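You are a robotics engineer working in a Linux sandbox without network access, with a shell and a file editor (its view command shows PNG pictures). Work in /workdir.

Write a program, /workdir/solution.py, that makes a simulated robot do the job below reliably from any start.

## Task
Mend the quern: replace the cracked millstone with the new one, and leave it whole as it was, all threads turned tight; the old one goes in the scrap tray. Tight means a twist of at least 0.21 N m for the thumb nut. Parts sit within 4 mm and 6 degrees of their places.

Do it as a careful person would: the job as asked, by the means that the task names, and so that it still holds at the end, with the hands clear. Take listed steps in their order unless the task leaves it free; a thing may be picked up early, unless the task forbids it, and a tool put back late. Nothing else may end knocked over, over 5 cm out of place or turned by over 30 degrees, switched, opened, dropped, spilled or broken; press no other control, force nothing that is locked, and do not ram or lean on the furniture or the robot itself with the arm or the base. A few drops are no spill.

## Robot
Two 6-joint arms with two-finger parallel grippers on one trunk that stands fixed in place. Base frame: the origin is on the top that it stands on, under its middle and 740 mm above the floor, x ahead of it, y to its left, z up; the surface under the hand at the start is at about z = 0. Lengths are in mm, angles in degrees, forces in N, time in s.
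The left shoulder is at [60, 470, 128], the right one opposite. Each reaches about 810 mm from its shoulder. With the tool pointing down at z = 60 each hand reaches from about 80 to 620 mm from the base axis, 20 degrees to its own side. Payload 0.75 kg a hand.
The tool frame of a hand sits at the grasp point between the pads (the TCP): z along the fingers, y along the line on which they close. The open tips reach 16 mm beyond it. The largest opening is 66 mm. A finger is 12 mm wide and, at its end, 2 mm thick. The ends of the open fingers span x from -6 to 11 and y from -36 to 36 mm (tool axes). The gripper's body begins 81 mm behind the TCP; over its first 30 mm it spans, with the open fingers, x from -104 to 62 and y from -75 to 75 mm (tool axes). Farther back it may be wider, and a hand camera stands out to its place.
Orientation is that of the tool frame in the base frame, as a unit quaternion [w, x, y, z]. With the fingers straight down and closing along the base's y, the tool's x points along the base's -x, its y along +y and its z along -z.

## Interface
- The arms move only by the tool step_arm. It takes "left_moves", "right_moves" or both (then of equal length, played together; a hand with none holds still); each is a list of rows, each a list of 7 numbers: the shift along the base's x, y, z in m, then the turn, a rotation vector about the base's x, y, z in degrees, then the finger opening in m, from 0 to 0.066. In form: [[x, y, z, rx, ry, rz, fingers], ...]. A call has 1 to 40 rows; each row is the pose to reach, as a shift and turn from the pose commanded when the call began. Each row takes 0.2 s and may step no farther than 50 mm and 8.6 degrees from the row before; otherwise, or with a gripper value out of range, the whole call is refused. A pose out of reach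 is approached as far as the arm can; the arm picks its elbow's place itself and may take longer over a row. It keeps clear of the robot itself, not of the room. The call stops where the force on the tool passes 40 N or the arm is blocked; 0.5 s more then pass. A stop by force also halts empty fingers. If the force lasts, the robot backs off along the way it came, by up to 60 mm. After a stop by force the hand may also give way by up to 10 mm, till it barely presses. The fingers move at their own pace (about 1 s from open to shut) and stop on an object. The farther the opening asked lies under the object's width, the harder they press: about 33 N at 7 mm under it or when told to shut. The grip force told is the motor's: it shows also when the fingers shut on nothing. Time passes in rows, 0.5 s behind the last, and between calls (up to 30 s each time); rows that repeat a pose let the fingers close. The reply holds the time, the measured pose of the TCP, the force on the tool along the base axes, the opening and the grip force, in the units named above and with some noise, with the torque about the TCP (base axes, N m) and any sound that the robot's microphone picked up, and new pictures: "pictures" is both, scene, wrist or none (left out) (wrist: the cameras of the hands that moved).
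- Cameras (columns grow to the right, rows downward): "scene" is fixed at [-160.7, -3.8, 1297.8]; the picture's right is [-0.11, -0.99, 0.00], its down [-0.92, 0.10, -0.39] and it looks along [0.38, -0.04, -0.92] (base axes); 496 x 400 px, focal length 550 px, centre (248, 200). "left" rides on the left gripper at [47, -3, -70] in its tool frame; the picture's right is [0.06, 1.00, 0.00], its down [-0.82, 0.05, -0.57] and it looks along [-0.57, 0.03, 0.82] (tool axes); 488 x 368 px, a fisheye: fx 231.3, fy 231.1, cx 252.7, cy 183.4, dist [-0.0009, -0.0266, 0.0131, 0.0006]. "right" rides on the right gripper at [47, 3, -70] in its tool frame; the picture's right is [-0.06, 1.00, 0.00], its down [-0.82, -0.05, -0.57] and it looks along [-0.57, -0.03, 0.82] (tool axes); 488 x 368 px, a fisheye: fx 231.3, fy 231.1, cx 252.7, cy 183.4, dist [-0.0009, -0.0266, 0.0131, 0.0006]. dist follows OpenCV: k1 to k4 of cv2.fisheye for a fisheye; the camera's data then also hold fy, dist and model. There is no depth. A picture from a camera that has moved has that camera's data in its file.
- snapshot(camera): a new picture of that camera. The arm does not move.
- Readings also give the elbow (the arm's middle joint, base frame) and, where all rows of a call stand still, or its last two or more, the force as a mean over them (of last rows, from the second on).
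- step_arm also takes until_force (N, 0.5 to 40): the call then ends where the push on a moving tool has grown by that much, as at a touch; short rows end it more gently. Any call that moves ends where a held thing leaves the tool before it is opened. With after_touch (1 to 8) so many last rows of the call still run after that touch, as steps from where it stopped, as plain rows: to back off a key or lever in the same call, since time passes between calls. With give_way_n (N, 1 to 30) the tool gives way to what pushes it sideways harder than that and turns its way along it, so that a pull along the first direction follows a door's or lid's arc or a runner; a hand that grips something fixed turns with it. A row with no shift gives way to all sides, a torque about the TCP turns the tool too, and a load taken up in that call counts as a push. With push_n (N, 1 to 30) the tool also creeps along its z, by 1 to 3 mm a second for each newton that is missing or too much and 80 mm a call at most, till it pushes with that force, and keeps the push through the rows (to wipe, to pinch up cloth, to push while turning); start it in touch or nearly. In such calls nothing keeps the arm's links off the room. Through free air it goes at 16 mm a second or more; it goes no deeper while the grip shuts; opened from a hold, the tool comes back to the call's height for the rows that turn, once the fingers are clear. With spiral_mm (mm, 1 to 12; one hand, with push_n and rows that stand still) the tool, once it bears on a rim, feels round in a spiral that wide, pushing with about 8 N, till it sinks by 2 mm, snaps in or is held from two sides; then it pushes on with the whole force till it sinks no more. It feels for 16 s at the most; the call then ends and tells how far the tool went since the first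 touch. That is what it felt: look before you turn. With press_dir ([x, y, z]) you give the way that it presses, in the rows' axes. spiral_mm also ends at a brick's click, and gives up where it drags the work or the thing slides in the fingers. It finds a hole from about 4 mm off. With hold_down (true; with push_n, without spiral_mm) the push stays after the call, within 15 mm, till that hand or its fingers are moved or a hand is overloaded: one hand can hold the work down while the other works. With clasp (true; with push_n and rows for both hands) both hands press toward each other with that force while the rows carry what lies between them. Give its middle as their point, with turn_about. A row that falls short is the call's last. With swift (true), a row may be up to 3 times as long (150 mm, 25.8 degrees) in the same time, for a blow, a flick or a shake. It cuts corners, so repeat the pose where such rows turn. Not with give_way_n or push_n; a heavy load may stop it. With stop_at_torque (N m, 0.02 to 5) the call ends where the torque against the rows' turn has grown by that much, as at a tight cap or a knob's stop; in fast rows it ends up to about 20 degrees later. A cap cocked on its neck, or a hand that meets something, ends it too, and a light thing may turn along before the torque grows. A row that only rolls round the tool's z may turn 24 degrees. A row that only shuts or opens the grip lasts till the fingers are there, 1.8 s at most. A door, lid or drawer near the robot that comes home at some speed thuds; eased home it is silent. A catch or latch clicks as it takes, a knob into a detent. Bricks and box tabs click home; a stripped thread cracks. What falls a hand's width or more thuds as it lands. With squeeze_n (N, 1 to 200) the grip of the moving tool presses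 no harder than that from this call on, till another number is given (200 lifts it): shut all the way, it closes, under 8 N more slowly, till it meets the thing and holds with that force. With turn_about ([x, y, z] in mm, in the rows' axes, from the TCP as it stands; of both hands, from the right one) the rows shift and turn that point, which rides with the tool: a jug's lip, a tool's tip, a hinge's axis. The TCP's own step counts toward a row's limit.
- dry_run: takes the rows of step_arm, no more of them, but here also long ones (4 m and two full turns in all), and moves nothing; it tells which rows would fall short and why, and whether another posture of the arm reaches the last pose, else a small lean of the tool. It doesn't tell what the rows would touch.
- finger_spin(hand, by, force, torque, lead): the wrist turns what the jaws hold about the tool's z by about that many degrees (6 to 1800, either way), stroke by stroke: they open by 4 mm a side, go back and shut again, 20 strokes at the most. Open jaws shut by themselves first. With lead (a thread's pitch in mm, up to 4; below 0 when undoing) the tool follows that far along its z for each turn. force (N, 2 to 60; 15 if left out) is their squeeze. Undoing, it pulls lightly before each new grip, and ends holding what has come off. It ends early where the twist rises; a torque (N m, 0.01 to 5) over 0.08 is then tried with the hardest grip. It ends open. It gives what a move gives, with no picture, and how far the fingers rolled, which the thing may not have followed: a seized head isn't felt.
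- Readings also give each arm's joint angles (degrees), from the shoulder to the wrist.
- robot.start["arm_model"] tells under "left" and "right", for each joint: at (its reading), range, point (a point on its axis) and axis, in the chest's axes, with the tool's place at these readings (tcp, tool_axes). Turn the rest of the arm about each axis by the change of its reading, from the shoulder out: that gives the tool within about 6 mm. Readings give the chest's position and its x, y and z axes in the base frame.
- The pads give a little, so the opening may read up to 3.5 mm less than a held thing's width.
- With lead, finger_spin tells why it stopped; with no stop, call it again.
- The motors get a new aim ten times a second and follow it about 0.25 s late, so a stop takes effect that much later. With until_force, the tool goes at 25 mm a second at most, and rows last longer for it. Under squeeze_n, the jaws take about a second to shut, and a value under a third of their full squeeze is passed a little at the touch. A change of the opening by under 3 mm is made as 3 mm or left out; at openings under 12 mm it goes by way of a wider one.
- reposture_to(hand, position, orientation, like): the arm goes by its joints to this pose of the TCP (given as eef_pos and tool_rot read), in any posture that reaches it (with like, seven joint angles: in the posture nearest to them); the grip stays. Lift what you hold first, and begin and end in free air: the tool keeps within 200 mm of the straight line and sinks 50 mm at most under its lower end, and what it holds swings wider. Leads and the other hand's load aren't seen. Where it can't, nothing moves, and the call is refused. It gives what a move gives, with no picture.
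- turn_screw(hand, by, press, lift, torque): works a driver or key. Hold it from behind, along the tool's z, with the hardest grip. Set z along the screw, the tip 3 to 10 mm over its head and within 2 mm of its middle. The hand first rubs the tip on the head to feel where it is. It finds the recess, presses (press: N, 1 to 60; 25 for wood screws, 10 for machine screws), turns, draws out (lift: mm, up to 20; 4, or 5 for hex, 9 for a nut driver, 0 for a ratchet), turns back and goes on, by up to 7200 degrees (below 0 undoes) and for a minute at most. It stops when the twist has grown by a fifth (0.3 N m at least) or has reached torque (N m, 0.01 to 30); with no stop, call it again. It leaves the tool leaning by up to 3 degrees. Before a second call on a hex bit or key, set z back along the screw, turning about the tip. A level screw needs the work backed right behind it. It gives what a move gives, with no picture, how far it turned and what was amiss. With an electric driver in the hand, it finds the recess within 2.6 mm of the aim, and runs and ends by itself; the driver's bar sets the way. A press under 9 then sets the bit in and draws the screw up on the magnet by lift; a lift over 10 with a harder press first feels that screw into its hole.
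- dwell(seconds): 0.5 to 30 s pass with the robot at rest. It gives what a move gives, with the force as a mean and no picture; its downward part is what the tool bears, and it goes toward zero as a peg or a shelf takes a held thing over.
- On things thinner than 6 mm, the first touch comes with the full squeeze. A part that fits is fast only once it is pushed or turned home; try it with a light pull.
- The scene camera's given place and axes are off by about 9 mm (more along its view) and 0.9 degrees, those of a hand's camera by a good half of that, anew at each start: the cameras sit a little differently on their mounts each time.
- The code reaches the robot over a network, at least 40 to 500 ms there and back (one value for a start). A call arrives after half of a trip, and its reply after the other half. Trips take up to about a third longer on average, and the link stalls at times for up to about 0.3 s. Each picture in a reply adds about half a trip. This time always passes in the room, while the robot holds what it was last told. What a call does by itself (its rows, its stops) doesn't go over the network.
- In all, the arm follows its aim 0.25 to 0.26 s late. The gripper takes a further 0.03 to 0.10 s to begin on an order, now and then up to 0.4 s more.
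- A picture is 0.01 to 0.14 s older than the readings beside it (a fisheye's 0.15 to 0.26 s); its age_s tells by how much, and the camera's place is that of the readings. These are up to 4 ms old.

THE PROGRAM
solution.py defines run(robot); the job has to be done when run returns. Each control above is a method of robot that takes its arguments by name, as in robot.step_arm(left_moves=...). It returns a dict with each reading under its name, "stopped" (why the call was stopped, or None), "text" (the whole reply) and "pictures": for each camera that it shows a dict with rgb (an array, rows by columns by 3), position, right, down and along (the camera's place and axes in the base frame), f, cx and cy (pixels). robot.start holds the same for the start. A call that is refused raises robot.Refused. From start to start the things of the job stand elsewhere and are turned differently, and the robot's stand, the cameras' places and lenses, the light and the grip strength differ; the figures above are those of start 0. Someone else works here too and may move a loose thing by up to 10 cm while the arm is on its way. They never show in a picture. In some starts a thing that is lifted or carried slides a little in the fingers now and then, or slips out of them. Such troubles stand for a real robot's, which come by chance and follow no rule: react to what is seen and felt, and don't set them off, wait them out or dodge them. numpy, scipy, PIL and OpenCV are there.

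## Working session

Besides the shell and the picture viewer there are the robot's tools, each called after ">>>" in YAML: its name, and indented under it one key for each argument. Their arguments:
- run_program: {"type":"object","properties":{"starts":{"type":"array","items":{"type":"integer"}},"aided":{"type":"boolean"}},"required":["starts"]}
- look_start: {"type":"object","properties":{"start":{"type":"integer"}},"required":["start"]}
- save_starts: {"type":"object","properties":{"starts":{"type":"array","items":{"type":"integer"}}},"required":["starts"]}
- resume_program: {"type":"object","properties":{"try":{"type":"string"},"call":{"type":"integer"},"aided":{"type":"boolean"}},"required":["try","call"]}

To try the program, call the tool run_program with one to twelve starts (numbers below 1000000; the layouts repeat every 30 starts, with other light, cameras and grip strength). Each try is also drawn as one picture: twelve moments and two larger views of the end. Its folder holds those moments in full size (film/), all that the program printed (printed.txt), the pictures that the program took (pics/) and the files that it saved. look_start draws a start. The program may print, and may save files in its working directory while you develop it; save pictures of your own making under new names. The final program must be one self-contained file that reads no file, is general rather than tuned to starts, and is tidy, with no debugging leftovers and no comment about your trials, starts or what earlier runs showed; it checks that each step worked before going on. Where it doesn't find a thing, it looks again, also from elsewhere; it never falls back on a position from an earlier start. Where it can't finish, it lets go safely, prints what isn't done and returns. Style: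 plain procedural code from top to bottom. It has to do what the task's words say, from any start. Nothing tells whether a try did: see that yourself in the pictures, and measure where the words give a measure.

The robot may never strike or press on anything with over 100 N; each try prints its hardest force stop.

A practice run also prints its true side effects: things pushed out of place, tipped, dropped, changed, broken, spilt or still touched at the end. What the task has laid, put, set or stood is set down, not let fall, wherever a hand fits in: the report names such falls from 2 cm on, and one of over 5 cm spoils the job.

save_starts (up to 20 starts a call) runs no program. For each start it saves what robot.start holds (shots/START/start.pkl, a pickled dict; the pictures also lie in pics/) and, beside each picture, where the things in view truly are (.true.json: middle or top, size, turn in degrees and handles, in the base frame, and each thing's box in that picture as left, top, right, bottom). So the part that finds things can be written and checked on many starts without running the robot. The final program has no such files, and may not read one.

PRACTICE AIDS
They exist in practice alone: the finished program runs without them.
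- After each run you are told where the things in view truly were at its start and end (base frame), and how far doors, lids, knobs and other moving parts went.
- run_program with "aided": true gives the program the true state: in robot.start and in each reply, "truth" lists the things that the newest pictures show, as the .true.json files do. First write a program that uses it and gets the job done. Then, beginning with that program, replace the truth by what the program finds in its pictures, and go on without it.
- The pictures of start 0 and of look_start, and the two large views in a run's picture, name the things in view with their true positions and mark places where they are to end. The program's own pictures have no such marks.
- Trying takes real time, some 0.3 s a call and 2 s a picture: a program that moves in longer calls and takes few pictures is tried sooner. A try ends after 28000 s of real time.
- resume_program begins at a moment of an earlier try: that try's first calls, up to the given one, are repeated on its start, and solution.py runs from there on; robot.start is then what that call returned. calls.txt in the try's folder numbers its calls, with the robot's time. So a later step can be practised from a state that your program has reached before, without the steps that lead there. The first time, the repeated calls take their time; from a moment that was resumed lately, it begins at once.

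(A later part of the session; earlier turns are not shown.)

```bash
cd /workdir && cat src/g_hands.py
```

```text
# ---------------------------------------------------------------- choosing a hold

def hold_of(part, turn, lean=0.0):
    """The tool's pose in the part's frame when it holds the part, with the fingertips equally low at any lean."""
    dip = 9 * np.sin(np.radians(abs(lean))) - (TIP - part.pad[2]) * (1 - np.cos(np.radians(lean)))
    return up(part.anchor + dip) @ spin(turn) @ pose(turn=(0, -lean, 0)) @ DOWN @ pose(-np.array(part.pad, float))


def clearance(T, part):
    """The least distance between the open hand at T and the things that stand round a part."""
    body = [(x, y, -81) for x in np.linspace(-104, 62, 12) for y in np.linspace(-75, 75, 11)]
    fingers = (np.array(FINGER_HULL, float) + [0, JAWS / 2, 0])[3:]
    P, least = put(T, np.vstack([body, CAMERA_HULL, fingers, fingers * [1, -1, 1]])), 99.0
    for solids, place in screens(part):
        x, y, z = put(inv(place), P).T
        for kind, *size in solids:
            if kind in ("box", "slot"):
                aside = np.hypot(x - x.clip(*size[:2]), y - y.clip(*size[2:4]))
            else:
                aside = np.hypot(x - size[0], y - size[1]) - size[2] if len(size) == 5 else np.hypot(x, y) - size[1]
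            least = min(least, np.hypot(aside.clip(0), (z - size[-1]).clip(0)).min())
    return least


def over_spindle(at):
    """How far a part at this pose has to rise to be clear of the spindle."""
    return max(0.0, S.base.at[2, 3] + SPINDLE_TOP - at[2, 3]) if apart(at, S.base.at) < 20 else 0.0


def awkwardness(arm, part, hold, places):
    """How ill a hold suits the places of a part; infinite if the arm does not reach them with some to spare."""
    wrist, pitch = 0.0, 90.0
    for at in places[::-1]:
        outward = spin(heading(arm, at))[:3, 0] * part.spare
        for T in (pose(outward) @ up(max(25, over_spindle(at) + 16)) @ at @ hold, at @ hold):
            q = joints_for(arm, T)
            if q is None:
                return np.inf
            wrist, pitch = max(wrist, abs(q[5])), min(pitch, q[4])
    room = min(clearance(at @ hold, part) for at in places)
    return 10 * max(0, 20 - room) + 0.1 * wrist + 2 * max(0, wrist - 140) + 2 * max(0, 30 - pitch)


def choose_hold(arm, part, goal):
    """The most upright hold in which the arm can take the part from where it is to the goal, or None."""
    turns = (0, 180) if part is S.crank else range(0, 360, 15)
    for lean in range(0, 46, 4):
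        options = [(hold_of(part, turn, side * lean), 30 * (side < 0) + 20 * (part is S.crank and turn > 0))
                   for turn in turns for side in ((1, -1) if lean else (1,))]
        costs = [awkwardness(arm, part, hold, [part.at, goal]) + extra for hold, extra in options]
        if min(costs) < np.inf:
            return options[np.argmin(costs)][0]
    return None


def swung(arm, part, place):
    """The part's pose at a place if the arm only swings it there."""
    return pose(place[:3, 3], (0, 0, yaw_of(part.at) + heading(arm, place) - heading(arm, part.at)))


def best_turn(arm, place, angles):
    """The place, turned by that one of the angles which suits the held part best."""
    return min((place @ spin(angle) for angle in angles), key=lambda at: awkwardness(arm, arm.load, inv(arm.held), [at]))


# ---------------------------------------------------------------- picking and placing

def holds(arm, part):
    return part.width - 4 < arm.width < part.width + 2


def height_of(part):
    """How far a part stands above its seat on the quern."""
    return part.at[2, 3] - S.base.at[2, 3] - part.seat


def look_at(arm, part, radius=0.0):
    """Updates a part's pose, and the quern's if the part sits on it, from the hand's camera."""
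    view = photo(arm)
    if part.mounted:
        if not track_quern(view):
            return False
        part.at = pose((*S.base.at[:2, 3], part.at[2, 3]), (0, 0, yaw_of(part.at)))
        return observe(view, part, [0.7, 0.7, 3, 0.3, 0.3, 4], guesses=[up(z) @ part.at for z in (-8, -4, 4, 8)])
    seen = observe(view, part, [15, 15, 3, part.wobble, part.wobble, 15], radius)
    if radius and part.solids is STONE:
        seen |= tilt_stone(view, part)
        if seen and part is S.new:
            turn_stone(view, part)
    return seen


def find_again(part):
    """Looks for a lost part with the scene camera."""
    for _ in range(3):
        view = overview()
        if track_quern(view) if part.mounted else spot(view, part):
            return
    raise Stuck(f"the {part.name} was not found")


def close_in(arm, part, hold):
    """Brings the open fingers round the part by sight. Tells whether they got there."""
    for _ in range(4):
        settle(arm, part.at @ hold, 0.9, 1.3, 5)
        if not look_at(arm, part):
            return False
        error = gap(part.at @ hold, arm.at)
        if np.hypot(*error[:2]) < 1.4 and -2 - 1.5 * part.heavy < error[2] < 2 and np.linalg.norm(error[3:]) < 2.5:
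            return True
        if np.linalg.norm(error) > 10:
            break
    return False


def take(arm, part):
    arm.load, arm.held, part.mounted = part, inv(arm.at) @ part.at, False
    return True


def pick(arm, part, place):
    """Finds the part with the hand's camera and grips it in a way that suits the goal which place() gives.

    Tells whether there is such a way."""
    if part is S.nut and part.mounted:
        return unscrew(arm)
    for _ in range(6):
        arm.fingers, expected = JAWS, part.at
        hold = choose_hold(arm, part, place())
        hold = choose_hold(arm, part, part.at) if hold is None else hold
        if hold is None:
            raise Stuck(f"the {part.name} is out of reach")
        travel(arm, leaned(arm, up(45 if part.mounted else 85) @ part.at @ hold))
        if not look_at(arm, part, 120):
            find_again(part)
            continue
        if apart(part.at, expected) > 25:
            continue
        hold, expected = choose_hold(arm, part, place()), part.at
        if hold is None:
            return False
        if np.linalg.norm(gap(part.at @ hold, arm.at)[3:]) > 25:
            glide(arm, leaned(arm, up(45 if part.mounted else 85) @ part.at @ hold))
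        glide(arm, up(25) @ part.at @ hold, 15)
        if not look_at(arm, part, 10) or np.linalg.norm(gap(part.at, expected)) > 15:
            continue
        glide(arm, up(4) @ part.at @ hold, 8)
        if close_in(arm, part, hold):
            grip(arm, 0, part.squeeze)
            if holds(arm, part):
                return take(arm, part)
            grip(arm, JAWS)
        glide(arm, leaned(arm, up(40) @ arm.at), 15)
    raise Stuck(f"the {part.name} could not be gripped")


def check_load(arm, view=None):
    """Makes sure that the hand still holds its part and, from a view, finds how it sits in the fingers."""
    part = arm.load
    if not holds(arm, part):
        arm.load = None
        raise Slipped(part.name)
    if view is None:
        return
    pads = arm.at @ up(10)
    slid = [up(-drop) @ pads @ pose((x, 0, 0), (0, tip, 0)) @ inv(pads) @ part.at for drop in (0, 4, 8, -4)
            for x, tip in ((0, 0), (-4, 0), (4, 0), (0, -7), (0, 7), (0, -15), (0, 15), (0, -25), (0, 25))]
    if observe(view, part, [2, 2, 2, part.wobble, part.wobble, 3], guesses=slid):
        arm.held = inv(arm.at) @ part.at


def lift(arm, height=20.0):
    """Raises the held part straight up, step by step, till it is clear of its support."""
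    start, height = arm.at, max(height, over_spindle(arm.load.at) + 8)
    for _ in range(16):
        risen = arm.at[2, 3] - start[2, 3]
        if risen > height:
            return check_load(arm, photo(arm))
        glide(arm, leaned(arm, up(min(risen + (10 if risen < 3 else 20), height + 6)) @ start), 6)
        check_load(arm)
    raise Stuck(f"the {arm.load.name} does not lift")


def lower(arm, goal, depth):
    """Lowers the held part to the goal, and that far past it. Tells whether it came to bear on something."""
    T, free, lag, eased = goal @ inv(arm.held), None, 0.0, lead(arm)
    for _ in range(40):
        above = arm.at[2, 3] - T[2, 3]
        if above < -depth:
            break
        stride = np.clip(0.7 * (above - 5), 3, 20)
        glide(arm, up(above - stride) @ T, max(4, stride / 3))
        check_load(arm)
        sunk = above - (arm.at[2, 3] - T[2, 3])
        lag = lag + stride - sunk if sunk < 0.4 * stride else 0.0
        if lag > 7 or free is not None and arm.force[2] > free + 6.5:
            send(arm, [arm.q] * 2, offset=eased)
            return True
        if not lag:
            free, eased = arm.force[2] if free is None else (free + arm.force[2]) / 2, lead(arm)
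    return False


def release(arm):
    """Opens the fingers and takes them up off the part."""
    arm.load = None
    grip(arm, JAWS)
    glide(arm, leaned(arm, up(45) @ arm.at), 15)


def set_down(arm, goal):
    """Stands the held part on a level place. Tells whether it did; if something is in the way, it keeps it."""
    part = arm.load
    travel(arm, up(30) @ goal @ inv(arm.held))
    check_load(arm, photo(arm))
    for _ in range(2):
        lower(arm, goal, 15)
        check_load(arm, photo(arm))
        if part.at[2, 3] < goal[2, 3] + 8:
            release(arm)
            return look_at(arm, part, 40)
    lift(arm, 30)
    return False


# ---------------------------------------------------------------- onto the spindle

def seat_of(part):
    """Where a part belongs on the quern as that stands now."""
    if part is S.crank:
        turn = wrap(yaw_of(S.new.at) - yaw_of(S.base.at), 90)
        return pose((*S.new.at[:2, 3], S.base.at[2, 3] + CRANK_SEAT), (0, 0, yaw_of(S.base.at) + turn))
    return S.base.at @ up(part.seat) @ spin(yaw_of(part.at) - yaw_of(S.base.at) if part is S.nut else 0)


def regard(arm):
    """Finds from one picture how the held part sits in the fingers and where the quern stands."""
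    view = photo(arm)
    check_load(arm, view)
    seen = track_quern(view, arm.load is not S.new or apart(S.new.at, S.base.at) > 40)
    if seen and arm.load is S.crank:
        observe(view, S.new, [0.7, 0.7, 0.3, 0.3, 0.3, 0.5])
    return seen


def survey_seat(arm):
    """Looks past the held part at the quern, then brings the part over the spindle."""
    part = arm.load
    for _ in range(4):
        T, expected = up(SPINDLE_TOP - part.seat + 14) @ seat_of(part) @ inv(arm.held), S.base.at
        if part is S.nut:
            T = aim(arm, T[:3, 3])
        aside = T[:3, 0] * [-70, -70, 0] * (part is S.new)
        travel(arm, leaned(arm, pose(aside) @ T))
        if not regard(arm):
            track_quern(overview())
        elif apart(S.base.at, expected) < 15:
            return glide(arm, up(SPINDLE_TOP - part.seat + 14) @ seat_of(part) @ inv(arm.held), 15)
    raise Stuck("the quern was not found")


def hover(arm, height, across):
    """Holds the part that high over its seat, in line with the spindle, by sight."""
    part = arm.load
    for _ in range(4):
        settle(arm, up(height) @ seat_of(part) @ inv(arm.held), across, 2.0, 6)
        regard(arm)
        error = gap(up(height) @ seat_of(part), part.at)
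        log("hover", error)
        if np.hypot(*error[:2]) < 1.5 * across and np.linalg.norm(error[3:]) < 1.5:
            return


def feel(arm):
    """Lets the robot feel for the fit with a small spiral, pressing straight down."""
    send(arm, [arm.q] * 2, push_n=5, spiral_mm=3, press_dir=[0, 0, -1])
    check_load(arm)


def slip_on(arm):
    """Slips the held part down the spindle till it rests. Tells whether it got there."""
    part = arm.load
    tip, passed = SPINDLE_TOP - part.seat, (part.catch + max(part.rest, part.catch - 10)) / 2
    if part.catch < tip - 5:
        hover(arm, tip + 6, 1.0)
        lower(arm, up(part.catch + 8) @ seat_of(part), 0)
    hover(arm, part.catch + 6, 0.6)
    for attempt in range(3):
        bears = lower(arm, up(part.catch) @ seat_of(part), 12)
        if not bears:
            lower(arm, up(part.rest) @ seat_of(part), 12)
        regard(arm)
        log("slip_on", attempt, bears, height_of(part)); tr("millstone", "quern crank", "thumb nut", "quern base")
        if height_of(part) < part.rest + 3.2:
            return True
        if height_of(part) > passed and attempt < 2:
            feel(arm)
    return False


def mount(arm):
    """Puts the held part on the spindle. Tells whether it sits there; if it does not fit, the hand keeps it."""
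    part = arm.load
    survey_seat(arm)
    if not slip_on(arm):
        lift(arm, 5)
        return False
    part.mounted = True
    release(arm)
    part.at = up(part.rest) @ seat_of(part) if part is not S.new else pose(seat_of(part)[:3, 3], (0, 0, yaw_of(part.at)))
    part.mounted = look_at(arm, part) and abs(height_of(part) - part.rest) < 4
    return part.mounted


# ---------------------------------------------------------------- the thread

def nut_hold(arm):
    """The hold on the mounted nut with the wrist as it stands."""
    return inv(S.nut.at) @ pose(S.nut.at[:3, 3]) @ hold_of(S.nut, yaw_of(arm.at) + 180)


def grip_nut(arm, wrist, squeeze):
    """Rolls the open hand to that wrist angle and grips the nut on the spindle."""
    arm.fingers = NUT_JAWS
    for _ in range(6):
        above = up(25) @ S.nut.at @ nut_hold(arm)
        if apart(arm.at, above) > 6:
            travel(arm, aim(arm, above[:3, 3]))
            align_command(arm)
            if not look_at(arm, S.nut):
                find_again(S.nut)
            continue
        if abs(wrist - rolled(arm)) > 5:
            roll(arm, wrist - rolled(arm))
        if close_in(arm, S.nut, nut_hold(arm)):
            grip(arm, 0, squeeze)
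            if holds(arm, S.nut):
                return
            grip(arm, NUT_JAWS)
        glide(arm, up(25) @ arm.at, 15)
        if not look_at(arm, S.nut):
            find_again(S.nut)
    raise Stuck("the thumb nut could not be gripped")


def unscrew(arm):
    """Undoes the nut stroke by stroke till a light pull takes it off the thread. The hand keeps it."""
    for _ in range(14):
        grip_nut(arm, -STROKE, S.nut.squeeze)
        height, held = height_of(S.nut), inv(arm.at) @ S.nut.at
        roll(arm, STROKE - rolled(arm))
        log("stroke from", height); tr("thumb nut", "quern base")
        if height > S.nut.rest - 1.2 and holds(arm, S.nut):
            here, free = arm.at, lead(arm)
            glide(arm, up(9) @ here, 4)
            if holds(arm, S.nut) and arm.at[2, 3] - here[2, 3] > 1.5 and arm.force[2] > -8:
                S.nut.at = arm.at @ held
                return take(arm, S.nut)
            send(arm, [arm.q] * 2, offset=free)
        grip(arm, NUT_JAWS)
    raise Stuck("the thumb nut does not come off")


def pull_tight(arm):
    """Turns the seated nut on by small steps. Tells whether it has borne the full twist."""
    for _ in range(20):
        if not holds(arm, S.nut) or rolled(arm) < -STROKE - 6:
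            break
        if arm.twist > TIGHT:
            return True
        roll(arm, -1.5)
    return False


def screw_down(arm):
    """Turns the nut down stroke by stroke, and tight."""
    align_command(arm)
    for _ in range(16):
        seated = height_of(S.nut) < 1.2
        grip_nut(arm, STROKE / 2 if seated else STROKE, 200 if height_of(S.nut) < 3.5 else S.nut.squeeze)
        height = height_of(S.nut)
        if height > S.nut.rest - 1:
            glide(arm, up(-3) @ arm.at, 4)
        stopped = roll(arm, -STROKE - rolled(arm), 5 if height < 3.2 else 20, stop_at_torque=SEATED)["stopped"]
        tight = stopped and height < 3.2 and pull_tight(arm)
        log("stroke from", height, stopped, tight, arm.twist); tr("thumb nut", "quern base")
        grip(arm, NUT_JAWS)
        if stopped:
            glide(arm, up(22) @ arm.at, 15)
            align_command(arm)
            if look_at(arm, S.nut) and tight and height_of(S.nut) < 2:
                return
    raise Stuck("the thumb nut does not go tight")
```

```bash
cd /workdir && cat src/h_job.py
```

```text
# ---------------------------------------------------------------- the job

def prepare(robot):
    """Calibrates the arms and finds the quern, the new stone and the tray."""
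    S.robot, S.scene_fix = robot, np.eye(4)
    make_parts()
    S.arms = {hand: make_arm(hand, robot.start) for hand in HANDS}
    for arm in S.arms.values():
        withdraw(arm)
        align_command(arm)
    calibrate()
    for part in (S.old, S.crank, S.nut):
        part.at, part.mounted = S.base.at @ up(part.seat), True
    find_again(S.new)
    find_again(S.tray)


def nearest_arm(part):
    return min(S.arms.values(), key=lambda arm: stretch(arm, part.at))


def work_with(arm):
    for other in S.arms.values():
        if other is not arm:
            withdraw(other)


def fetch_fallen(arm, part):
    """Finds a part that has left the fingers: on the spindle, or loose."""
    print(f"The {part.name} slipped out of the fingers; looking for it.")
    grip(arm, JAWS)
    fell, part.mounted = part.at, over_spindle(part.at) > 0 or apart(part.at, S.base.at) < 20
    glide(arm, leaned(arm, up(30) @ arm.at), 15)
    if part.mounted:
        part.at = pose(put(S.base.at, (0, 0, part.seat + part.rest)), (0, 0, yaw_of(fell)))
        part.mounted = look_at(arm, part)
    if not part.mounted:
        part.at = pose((*fell[:2, 3], BOARD_Z), (0, 0, yaw_of(fell)))
        if not look_at(arm, part, 120):
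            find_again(part)


def turn_round(arm, part, goal):
    """Stands a loose part on its place again, turned so that the arm only has to swing it to the goal."""
    angle = wrap(yaw_of(goal) - yaw_of(swung(arm, part, goal)))
    if part.mounted or abs(angle) < 10:
        raise Stuck(f"the {arm.name} arm cannot carry the {part.name} to its place")
    turned = part.at @ spin(angle)
    shift(arm, part, lambda: turned, lambda arm: set_down(arm, turned))


def shift(arm, part, place, deliver):
    """Takes a part to the goal that place() gives and deliver() reaches; fetches it again if that fails."""
    work_with(arm)
    for _ in range(6):
        try:
            if arm.load is None:
                if not pick(arm, part, place):
                    turn_round(arm, part, place())
                    continue
                lift(arm)
            elif over_spindle(part.at) > 0:
                lift(arm)
            if deliver(arm):
                return
            if arm.load is None:
                fetch_fallen(arm, part)
        except Slipped:
            fetch_fallen(arm, part)
        if deliver is mount and part.mounted and abs(height_of(part) - part.rest) < 2.5:
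            return
    raise Stuck(f"the {part.name} could not be put in its place")


def park(arm, part, place):
    """Lays the crank or the nut aside on the board."""
    def deliver(arm):
        nonlocal place
        if set_down(arm, best_turn(arm, place, range(0, 360, 180 if part is S.crank else 15))):
            return True
        place = free_places(overview(), arm)[part is S.nut]
        return False

    def goal():
        near = swung(arm, part, place)
        return near if part is S.nut else place @ spin(180 * (abs(wrap(yaw_of(near) - yaw_of(place))) > 90))

    shift(arm, part, goal, deliver)


def in_tray():
    x, y, z = put(inv(S.tray.at), S.old.at[:3, 3])
    return max(abs(x), abs(y)) < 24 and z < 12 and tilt_of(S.old.at) < 10


def scrap(arm):
    """Looks past the held stone for the tray and stands the stone in it."""
    for _ in range(4):
        T, expected = up(75) @ best_turn(arm, S.tray.at, range(0, 360, 15)) @ inv(arm.held), S.tray.at
        travel(arm, leaned(arm, pose(T[:3, 0] * [-85, -85, 0]) @ T))
        view = photo(arm)
        check_load(arm, view)
        if not observe(view, S.tray, [15, 15, 2, 0.3, 0.3, 15], 120):
            find_again(S.tray)
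        elif apart(S.tray.at, expected) < 30:
            break
    if not set_down(arm, best_turn(arm, S.tray.at @ up(4), range(0, 360, 15))):
        return False
    return look_at(arm, S.tray, 120) and in_tray()


def take_off_nut():
    arm = nearest_arm(S.base)
    S.crank_place, nut_place = free_places(overview(), arm)
    park(arm, S.nut, nut_place)


def take_off_crank():
    park(nearest_arm(S.base), S.crank, S.crank_place)


def scrap_old_stone():
    arm = nearest_arm(S.tray)
    shift(arm, S.old, lambda: swung(arm, S.old, S.tray.at @ up(4)), scrap)


def fit_new_stone():
    shift(nearest_arm(S.new), S.new, lambda: seat_of(S.new), mount)


def fit_crank():
    shift(nearest_arm(S.base), S.crank, lambda: seat_of(S.crank), mount)


def fit_nut():
    arm = nearest_arm(S.base)
    shift(arm, S.nut, lambda: swung(arm, S.nut, seat_of(S.nut)), mount)
    screw_down(arm)


def let_go():
    """Sets down whatever a hand still holds and takes both hands clear."""
    for arm in S.arms.values():
        try:
            if arm.load is not None:
                lower(arm, pose((*arm.load.at[:2, 3], BOARD_Z), (0, 0, yaw_of(arm.load.at))), 20)
        except (Stuck, Slipped, S.robot.Refused):
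            print(f"The {arm.name} hand could not set its load down.")
        arm.load = None
        grip(arm, JAWS)
        withdraw(arm)


STEPS = [("take off the thumb nut", take_off_nut), ("take off the crank", take_off_crank),
         ("put the cracked stone in the scrap tray", scrap_old_stone), ("fit the new stone", fit_new_stone),
         ("fit the crank", fit_crank), ("fit and tighten the thumb nut", fit_nut)]


def run(robot):
    done = 0
    try:
        prepare(robot)
        for _, action in STEPS:
            action()
            done += 1
        print("The quern is mended.")
    except (Stuck, robot.Refused) as trouble:
        print(f"Stopped: {trouble}. Not done: " + "; ".join(name for name, _ in STEPS[done:]) + ".")
    let_go()
```

```bash
cd /workdir && cat lg.sh cmdq.py; sh lg.sh 031_start42 251 300 200
```

```text
#!/bin/sh
# lg.sh run from to
awk -v a=${2:-0} -v b=${3:-99999} '/^[0-9]/{n=$1} n>=a&&n<=b' /workdir/runs/$1/log.txt | grep -v '^[0-9]* dwell\|^[0-9]* snapshot' | sed 's/step_arm //; s/ t=[0-9.]* //; s/ T=\[[^,]*,[^,]*,\([^]]*\)\]/ Tz=\1/; s/squeeze_n=200//; s/  */ /g' | cut -c1-${4:-260}
from hx import *
r,a,b=sys.argv[1],int(sys.argv[2]),int(sys.argv[3]); h=sys.argv[4] if len(sys.argv)>4 else 'right'
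st,L=pickle.load(open(f'runs/{r}/log.pkl','rb'))
arm=make_arm(h,st) if 'arm_model' in st else None
C=None
for m,name,kw,rep in L:
    if 'time' not in rep: continue
    read_arm(arm,rep)
    if name=='reposture_to' and kw['hand']==h:
        w,*v=kw['orientation']; s=np.linalg.norm(v); C=pose(kw['position'],np.array(v)/s*2*np.degrees(np.arctan2(s,w)))
    if name=='step_arm' and h+'_moves' in kw and C is not None:
        R=np.array(kw[h+'_moves'])*[1000,1000,1000,1,1,1,1000]
        C=moved(C,R[-1,:6])
        if a<=m<=b:
            qc=inverse(arm,C,arm.q)
            print(m,rep['time'],len(R),'last',R[-1,:3],'q',arm.q,'cmd-q',None if qc is None else qc-arm.q,'lag',gap(C,arm.read)[:3],'F',rep[h+'_wrist_force'],(rep['stopped'] or '')[:50])
        if rep['stopped']: C=arm.read
 scrap tray seen 0.89 [ 267.9 -231.1 9.8] yaw 1.6 tilt 0.0 change [ 0.3 0.4 -1.1 0. 0. -0. ]
 truth quern base [288.0, -26.0, 75.0] yaw -71.0 tilt 0
 truth millstone [228.0, 187.0, 40.0] yaw -53.0 tilt 0
 truth cracked millstone [267.0, -230.0, 44.0] yaw -87.0 tilt 0
 truth quern crank [427.0, -121.0, 36.0] yaw 75.0 tilt 0
 truth thumb nut [438.0, -245.0, 18.0] yaw 172.0 tilt 0
 truth scrap tray [267.0, -230.0, 22.0] yaw -88.0 tilt 0
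 CHECKPOINT 3 251
252 r rows=6 at=[ 268. -229.2 205. ] tilt=[0.2 0.1] j7=-1.9 F=[0.4, 0.6, -2.6] Tz= 0.0 w=52.0/0.0
253 r rows=11 at=[ 286.7 -440. 253.5] tilt=[-0. -0.6] j7=-3.4 F=[0.8, -0.1, -2.1] Tz= -0.01 w=52.0/0.0
254 l rows=20 at=[262.6 310.3 201.2] tilt=[ 2.5 -1. ] j7=69.3 F=[-1.4, 1.1, 0.0] Tz= 0.0 w=52.0/0.1
255 l rows=15 at=[233.9 184.2 139.5] tilt=[ 7.2 -2.9] j7=127.9 F=[-1.8, 3.0, -0.1] Tz= -0.02 w=52.0/0.0
 new millstone seen 0.75 [231.9 183.5 12.1] yaw 66.4 tilt 0.3 change [-0.1 3.5 1.1 -0.3 -0.1 1.1]
 stone tilt 0.93 [231.9 183.6 12. ] yaw 66.4 tilt 0.3
 stone turn [(-54, np.float64(26.7)), (66, np.float64(16.2)), (-174, np.float64(17.6))]
258 l rows=20 at=[233.6 179.9 147.5] tilt=[-6. -5.4] j7=15.8 F=[1.9, -2.5, 0.3] Tz= -0.03 w=52.0/0.0
259 l rows=2 at=[233.3 179.4 152.6] tilt=[-7.8 -5.9] j7=5.6 F=[1.0, -4.0, 0.4] Tz= 0.02 w=52.0/0.1
260 l rows=6 at=[233.9 181.2 84.9] tilt=[-6.9 -5.4] j7=5.3 F=[-0.4, 0.7, 1.1] Tz= -0.01 w=52.0/0.0
 new millstone seen 0.82 [232.4 183.1 11.9] yaw -53.5 tilt 0.3 change [ 0.5 -0.5 -0.1 -0.2 -0.1 0.1]
 stone tilt 0.87 [232.4 183.2 12. ] yaw -53.5 tilt 0.3
 stone turn [(-53, np.float64(24.4)), (67, np.float64(3.9)), (-173, np.float64(6.5))]
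263 l rows=4 at=[234. 180.9 61.5] tilt=[-6.9 -5.4] j7=6.0 F=[1.2, -0.9, 1.8] Tz= 0.05 w=52.0/0.0
264 l rows=3 at=[233.8 182. 56.6] tilt=[-6.2 -5. ] j7=5.7 F=[-1.4, -0.4, 1.8] Tz= 0.01 w=52.0/0.1
 new millstone seen 0.81 [232.8 183. 12. ] yaw -53.4 tilt 0.4 change [ 0.4 -0.1 0. -0.1 -0. 0. ]
267 l rows=2 at=[233.2 182.2 55.8] tilt=[-6.2 -5. ] j7=5.9 F=[0.4, -1.2, 5.3] Tz= 0.02 w=26.8/32.6
268 l rows=3 at=[230.5 187.4 62.6] tilt=[-5.4 -4.3] j7=5.3 F=[0.6, -0.8, -7.7] Tz= 0.02 w=26.8/33.3
269 l rows=5 at=[233.4 182.3 80.9] tilt=[-6. -4.9] j7=6.1 F=[0.3, -1.1, -8.3] Tz= 0.0 w=26.8/32.9
 new millstone seen 0.86 [233.3 183.2 37.5] yaw -53.5 tilt 0.3 change [-0. 0.2 -0.3 0.1 -0.1 -0.4]
272 l rows=10 at=[233.1 183.6 209.8] tilt=[-5.8 -4.9] j7=5.0 F=[-0.5, 0.3, -8.1] Tz= 0.01 w=26.8/33.4
273 l rows=20 at=[273.5 42.4 204.9] tilt=[-13.2 -6.7] j7=-0.6 F=[-2.1, 4.8, -6.9] Tz= 0.0 w=26.8/32.8
274 l rows=20 at=[295.6 -34.6 198.3] tilt=[-17. -7.6] j7=-4.7 F=[-2.6, 6.5, -7.6] Tz= 0.0 w=26.8/32.9
275 l rows=20 at=[305.2 -67.2 189.6] tilt=[-18. -7.6] j7=-6.4 F=[-4.1, 8.4, -8.7] Tz= -0.03 w=26.8/33.2
276 l rows=20 at=[309.4 -85.5 172.6] tilt=[-17.5 -6.9] j7=-7.9 F=[-3.7, 9.4, -7.3] Tz= 0.01 w=26.8/33.1
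277 l rows=6 at=[310.8 -91.2 155.6] tilt=[-16.5 -6.3] j7=-8.7 F=[-4.8, 9.9, -7.2] Tz= 0.0 w=26.8/33.1
278 l rows=13 at=[311.1 -87.6 184.9] tilt=[-17.3 -6.8] j7=-7.4 F=[-1.0, 4.3, -7.3] Tz= -0.03 w=26.8/33.1
 new millstone seen 0.81 [314.4 -94. 141.8] yaw -72.1 tilt 10.8 change [ 0. 0.2 -0.1 0.3 -0. -0. ]
 quern seen 0.73 [288.5 -19.5 11. ] yaw -71.7 tilt 0.0
281 l rows=20 at=[305.8 -71.3 142.9] tilt=[-10.8 -3.8] j7=-7.7 F=[13.2, -26.6, -4.3] Tz= 0.0 w=26.8/33.0
282 l rows=20 at=[305.2 -67.2 133. ] tilt=[-9.6 -3.3] j7=-8.1 F=[0.0, -0.3, -4.4] Tz= -0.03 w=26.8/33.4 STOPPED stopped in row 6 (left hand): the arm was blocked; the commanded pose is now the measure
283 l rows=16 at=[300.4 -49.1 116.6] tilt=[-5.8 -1.7] j7=-7.7 F=[0.8, -1.5, -3.4] Tz= 0.0 w=26.8/33.0 STOPPED stopped in row 10 (left hand): the force on the tool passed its limit at 40 N (the reading
284 l rows=17 at=[299.5 -40.4 108.6] tilt=[-4. -0.9] j7=-8.1 F=[0.6, -3.1, 1.2] Tz= 0.02 w=26.8/32.6 STOPPED stopped in row 11 (left hand): the force on the tool passed its limit at 40 N (the readings
285 l rows=18 at=[298.2 -36.8 108.7] tilt=[-3.5 -0.8] j7=-7.7 F=[1.0, -2.2, -0.2] Tz= 0.03 w=26.8/32.6 STOPPED stopped in row 11 (left hand): the force on the tool passed its limit at 40 N (the readin
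286 l rows=18 at=[296.6 -34. 108.6] tilt=[-3.1 -0.6] j7=-7.9 F=[0.9, -3.0, -0.4] Tz= 0.04 w=26.8/33.0 STOPPED stopped in row 11 (left hand): the force on the tool passed its limit at 40 N (the reading
287 l rows=18 at=[294.9 -28.5 112.4] tilt=[-2.4 -0.1] j7=-7.9 F=[0.8, -1.2, -4.9] Tz= 0.0 w=26.8/33.2 STOPPED stopped in row 15 (left hand): the force on the tool passed its limit at 40 N (the reading
288 l rows=17 at=[290.7 -19.6 173.4] tilt=[-6.6 -2.3] j7=-7.7 F=[5.7, -11.8, -4.2] Tz= 0.02 w=26.8/32.5
 new millstone seen 0.87 [295.2 -32.2 132.6] yaw -70.8 tilt 25.3 change [ 5.1 -14.4 3.2 -24.8 -8.7 0.6]
 quern seen 0.25 [288.4 -23.3 10.5] yaw -67.5 tilt 0.0
 hover [-6.8 12.7 11.4 23.9 8.3 -1. ]
291 l rows=7 at=[286.8 17.7 190.9] tilt=[11.7 3.4] j7=-6.6 F=[5.6, -0.9, 2.9] Tz= 0.08 w=25.7/32.6
 calls 291 real 786 cpu 34
```

```bash
cd /workdir && sh lg.sh 031_start35 276 330 200
```

```text
 scrap tray seen 0.88 [ 273. -262.8 10.2] yaw 2.5 tilt 0.0 change [-0.4 0.5 -0.8 -0. 0. 0.1]
 truth quern base [354.0, -54.0, 75.0] yaw -74.0 tilt 0
 truth millstone [177.0, 177.0, 40.0] yaw 9.0 tilt 0
 truth cracked millstone [268.0, -264.0, 44.0] yaw 122.0 tilt 0
 truth quern crank [422.0, -233.0, 36.0] yaw -120.0 tilt 0
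 truth thumb nut [231.0, -151.0, 18.0] yaw -132.0 tilt 0
 truth scrap tray [268.0, -263.0, 22.0] yaw -88.0 tilt 0
 CHECKPOINT 3 276
277 r rows=5 at=[ 276. -265.1 206.4] tilt=[ 0.6 -2.1] j7=0.3 F=[0.7, -0.7, -2.2] Tz= -0.02 w=51.8/0.0
278 r rows=12 at=[ 287.1 -440.4 254.6] tilt=[ 0.3 -0.9] j7=2.8 F=[-0.4, 1.3, -3.0] Tz= 0.01 w=51.8/0.1
279 l rows=20 at=[187.4 184.2 145.2] tilt=[-0.1 0.3] j7=-1.0 F=[-1.3, 3.3, -1.1] Tz= 0.01 w=52.1/0.2
280 l rows=2 at=[183.4 170.9 137.8] tilt=[0.5 0. ] j7=-2.0 F=[-0.7, 3.1, -1.0] Tz= 0.02 w=52.1/0.1
 new millstone seen 0.86 [182.9 173.6 12.2] yaw 9.7 tilt 0.9 change [ 1.1 -1. 1.2 0.3 -0.8 2.2]
 stone tilt 0.82 [182.9 173.5 12.1] yaw 9.7 tilt 0.6
 stone turn [(10, np.float64(39.7)), (129, np.float64(17.6)), (-111, np.float64(15.5))]
283 l rows=9 at=[185.3 171.5 144.5] tilt=[-0.5 -0.9] j7=44.4 F=[0.2, -1.1, -0.8] Tz= 0.0 w=52.1/0.1
 new millstone seen 0.77 [183.1 174.1 11.6] yaw 9.1 tilt 0.6 change [ 0.2 0.5 -0.6 0.1 0.3 -0.5]
 stone tilt 0.86 [183.3 174. 11.5] yaw 9.1 tilt 0.9
 stone turn [(9, np.float64(29.1)), (129, np.float64(17.2)), (-111, np.float64(17.4))]
286 l rows=6 at=[185.8 171.1 81.8] tilt=[-0.3 -0.9] j7=44.0 F=[0.4, -0.3, 1.7] Tz= 0.05 w=52.1/0.1
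 new millstone seen 0.82 [183.7 173.8 12. ] yaw 9.2 tilt 0.6 change [ 0.4 -0.2 0.6 0.2 0.2 0. ]
 stone tilt 0.85 [183.7 173.7 12. ] yaw 9.2 tilt 0.6
 stone turn [(9, np.float64(38.7)), (129, np.float64(14.8)), (-111, np.float64(13.6))]
289 l rows=4 at=[185.6 171.8 59.2] tilt=[ 0.3 -0.6] j7=44.5 F=[0.3, -1.0, 2.6] Tz= 0.02 w=52.1/0.0
290 l rows=2 at=[186.8 172.4 54.7] tilt=[ 0.2 -0.5] j7=44.0 F=[-0.1, -1.1, 2.0] Tz= -0.05 w=52.1/0.0
 new millstone seen 0.78 [184.1 173.6 11.9] yaw 9.3 tilt 0.6 change [ 0.4 -0.1 -0.1 0. -0. 0. ]
293 l rows=2 at=[186.4 173.4 52.8] tilt=[ 0.5 -0.2] j7=43.8 F=[-1.2, -0.2, 2.1] Tz= 0.02 w=26.7/32.5
294 l rows=3 at=[185.3 176.2 58.6] tilt=[1.3 0.1] j7=43.7 F=[0.4, -0.3, -7.7] Tz= 0.01 w=26.7/33.1
295 l rows=5 at=[187.1 174.4 78.4] tilt=[ 0.2 -0.2] j7=43.7 F=[0.2, 0.3, -7.6] Tz= 0.01 w=26.7/33.0
 new millstone seen 0.83 [185.3 175.2 37.9] yaw 9.5 tilt 0.6 change [ 0.4 1. -0. -0.1 0. -0. ]
298 l rows=16 at=[182.5 171.2 84.8] tilt=[ 0.4 -1.1] j7=-45.6 F=[0.8, -1.2, -8.3] Tz= -0.01 w=26.7/33.1
 new millstone seen 0.87 [184.8 173.7 38.5] yaw -82.3 tilt 1.3 change [ 0.5 0.2 -5.7 0. -0.4 -0.3]
301 l rows=5 at=[181.6 168.5 72.5] tilt=[ 0.4 -0.8] j7=-45.3 F=[-1.4, -0.4, -3.1] Tz= -0.04 w=26.7/33.3
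302 l rows=3 at=[181.3 171.6 66.4] tilt=[ 0.6 -0.4] j7=-46.0 F=[0.7, -0.7, -3.0] Tz= -0.08 w=26.7/33.1
303 l rows=2 at=[181.4 170.8 62.8] tilt=[ 0.8 -0.4] j7=-45.8 F=[-0.2, -0.2, -3.4] Tz= 0.01 w=26.7/33.2
304 l rows=2 at=[181.2 171.6 58.9] tilt=[ 0.8 -0.8] j7=-45.2 F=[-0.2, 1.1, 0.1] Tz= -0.03 w=26.7/33.2
305 l rows=2 at=[181.6 171.3 58.5] tilt=[ 0.6 -1. ] j7=-45.2 F=[-1.9, 6.0, 12.0] Tz= 0.02 w=26.7/33.4
306 l rows=2 at=[181.6 171.2 58.5] tilt=[ 0.6 -1. ] j7=-45.2 F=[-0.5, 2.3, 10.0] Tz= -0.02 w=26.7/32.9
 new millstone seen 0.87 [183.3 173.8 11.8] yaw -82.4 tilt 0.4 change [-0.4 -0.1 -0.1 -0.2 0.6 -0.4]
309 l rows=2 at=[181.8 170.9 58.2] tilt=[ 0.4 -0.9] j7=-45.4 F=[-0.4, 0.1, 0.5] Tz= 0.04 w=51.8/0.1
310 l rows=5 at=[181.3 171.5 104.1] tilt=[-0. -1.2] j7=-45.6 F=[-0.5, 0.0, -2.0] Tz= 0.01 w=51.8/0.0
 new millstone seen 0.80 [183. 174.2 11.9] yaw -82.8 tilt 0.5 change [-0.3 0.4 0.1 0.2 0. -0.4]
 stone tilt 0.83 [183. 174.2 11.9] yaw -82.8 tilt 0.4
 stone turn [(-83, np.float64(31.8)), (37, np.float64(14.8)), (157, np.float64(16.9))]
313 l rows=12 at=[183.5 173.3 150.2] tilt=[-19.8 -15.2] j7=23.4 F=[1.4, -2.8, 0.4] Tz= 0.03 w=51.8/0.0
 new millstone seen 0.88 [183.2 175. 11.6] yaw -83.0 tilt 0.4 change [ 0.2 0.8 -0.3 -0.2 -0. -0.2]
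 stone tilt 0.96 [183.2 175.1 11.7] yaw -83.0 tilt 0.4
 stone turn [(-83, np.float64(32.0)), (37, np.float64(15.2)), (157, np.float64(13.4))]
316 l rows=6 at=[182.9 173.8 86. ] tilt=[-19.1 -14.7] j7=27.0 F=[-0.1, -0.5, 1.7] Tz= 0.03 w=51.8/0.1
 new millstone seen 0.87 [184.4 174.6 12.1] yaw -82.8 tilt 0.6 change [ 1.2 -0.4 0.4 -0.1 -0.2 0.3]
 stone tilt 0.82 [184.3 174.7 12.3] yaw -82.8 tilt 0.5
 stone turn [(-83, np.float64(34.7)), (37, np.float64(8.1)), (157, np.float64(11.0))]
319 l rows=4 at=[185.1 174.9 62. ] tilt=[-19.1 -15.2] j7=30.5 F=[0.2, -0.4, 2.1] Tz= 0.08 w=51.8/0.1
320 l rows=2 at=[183.8 174.8 58. ] tilt=[-19.3 -15.1] j7=31.1 F=[0.5, -0.4, 1.2] Tz= 0.01 w=51.8/0.1
 new millstone seen 0.78 [184.5 174.5 11.8] yaw -82.6 tilt 0.6 change [ 0.1 -0.2 -0.3 0.2 0.1 0.2]
323 l rows=2 at=[183.5 175.1 57.7] tilt=[-19.1 -15.3] j7=32.4 F=[0.6, 0.3, 6.0] Tz= -0.06 w=26.7/33.1
324 l rows=3 at=[181.3 179.4 62.9] tilt=[-18.7 -14.9] j7=30.2 F=[0.9, -0.7, -7.5] Tz= -0.01 w=26.7/33.5
325 l rows=5 at=[182.8 176.1 82.6] tilt=[-19. -14.9] j7=27.8 F=[-0.7, -1.6, -8.4] Tz= -0.01 w=26.7/33.0
 new millstone seen 0.81 [183.6 175.6 37.1] yaw -82.9 tilt 0.7 change [ 0.1 0.3 -0.1 0.4 0.1 -0.1]
328 l rows=8 at=[184.2 177.6 208.1] tilt=[-18.7 -15.1] j7=20.0 F=[1.0, -0.3, -8.0] Tz= 0.0 w=26.7/33.0
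329 l rows=20 at=[289.2 48.8 202.7] tilt=[-20.8 -18. ] j7=16.5 F=[-2.0, 3.6, -5.5] Tz= 0.01 w=26.7/33.7
330 l rows=20 at=[352.3 -30.1 192.6] tilt=[-21.8 -19.8] j7=15.9 F=[-3.4, 4.9, -6.9] Tz= 0.0 w=26.7/33.2
```

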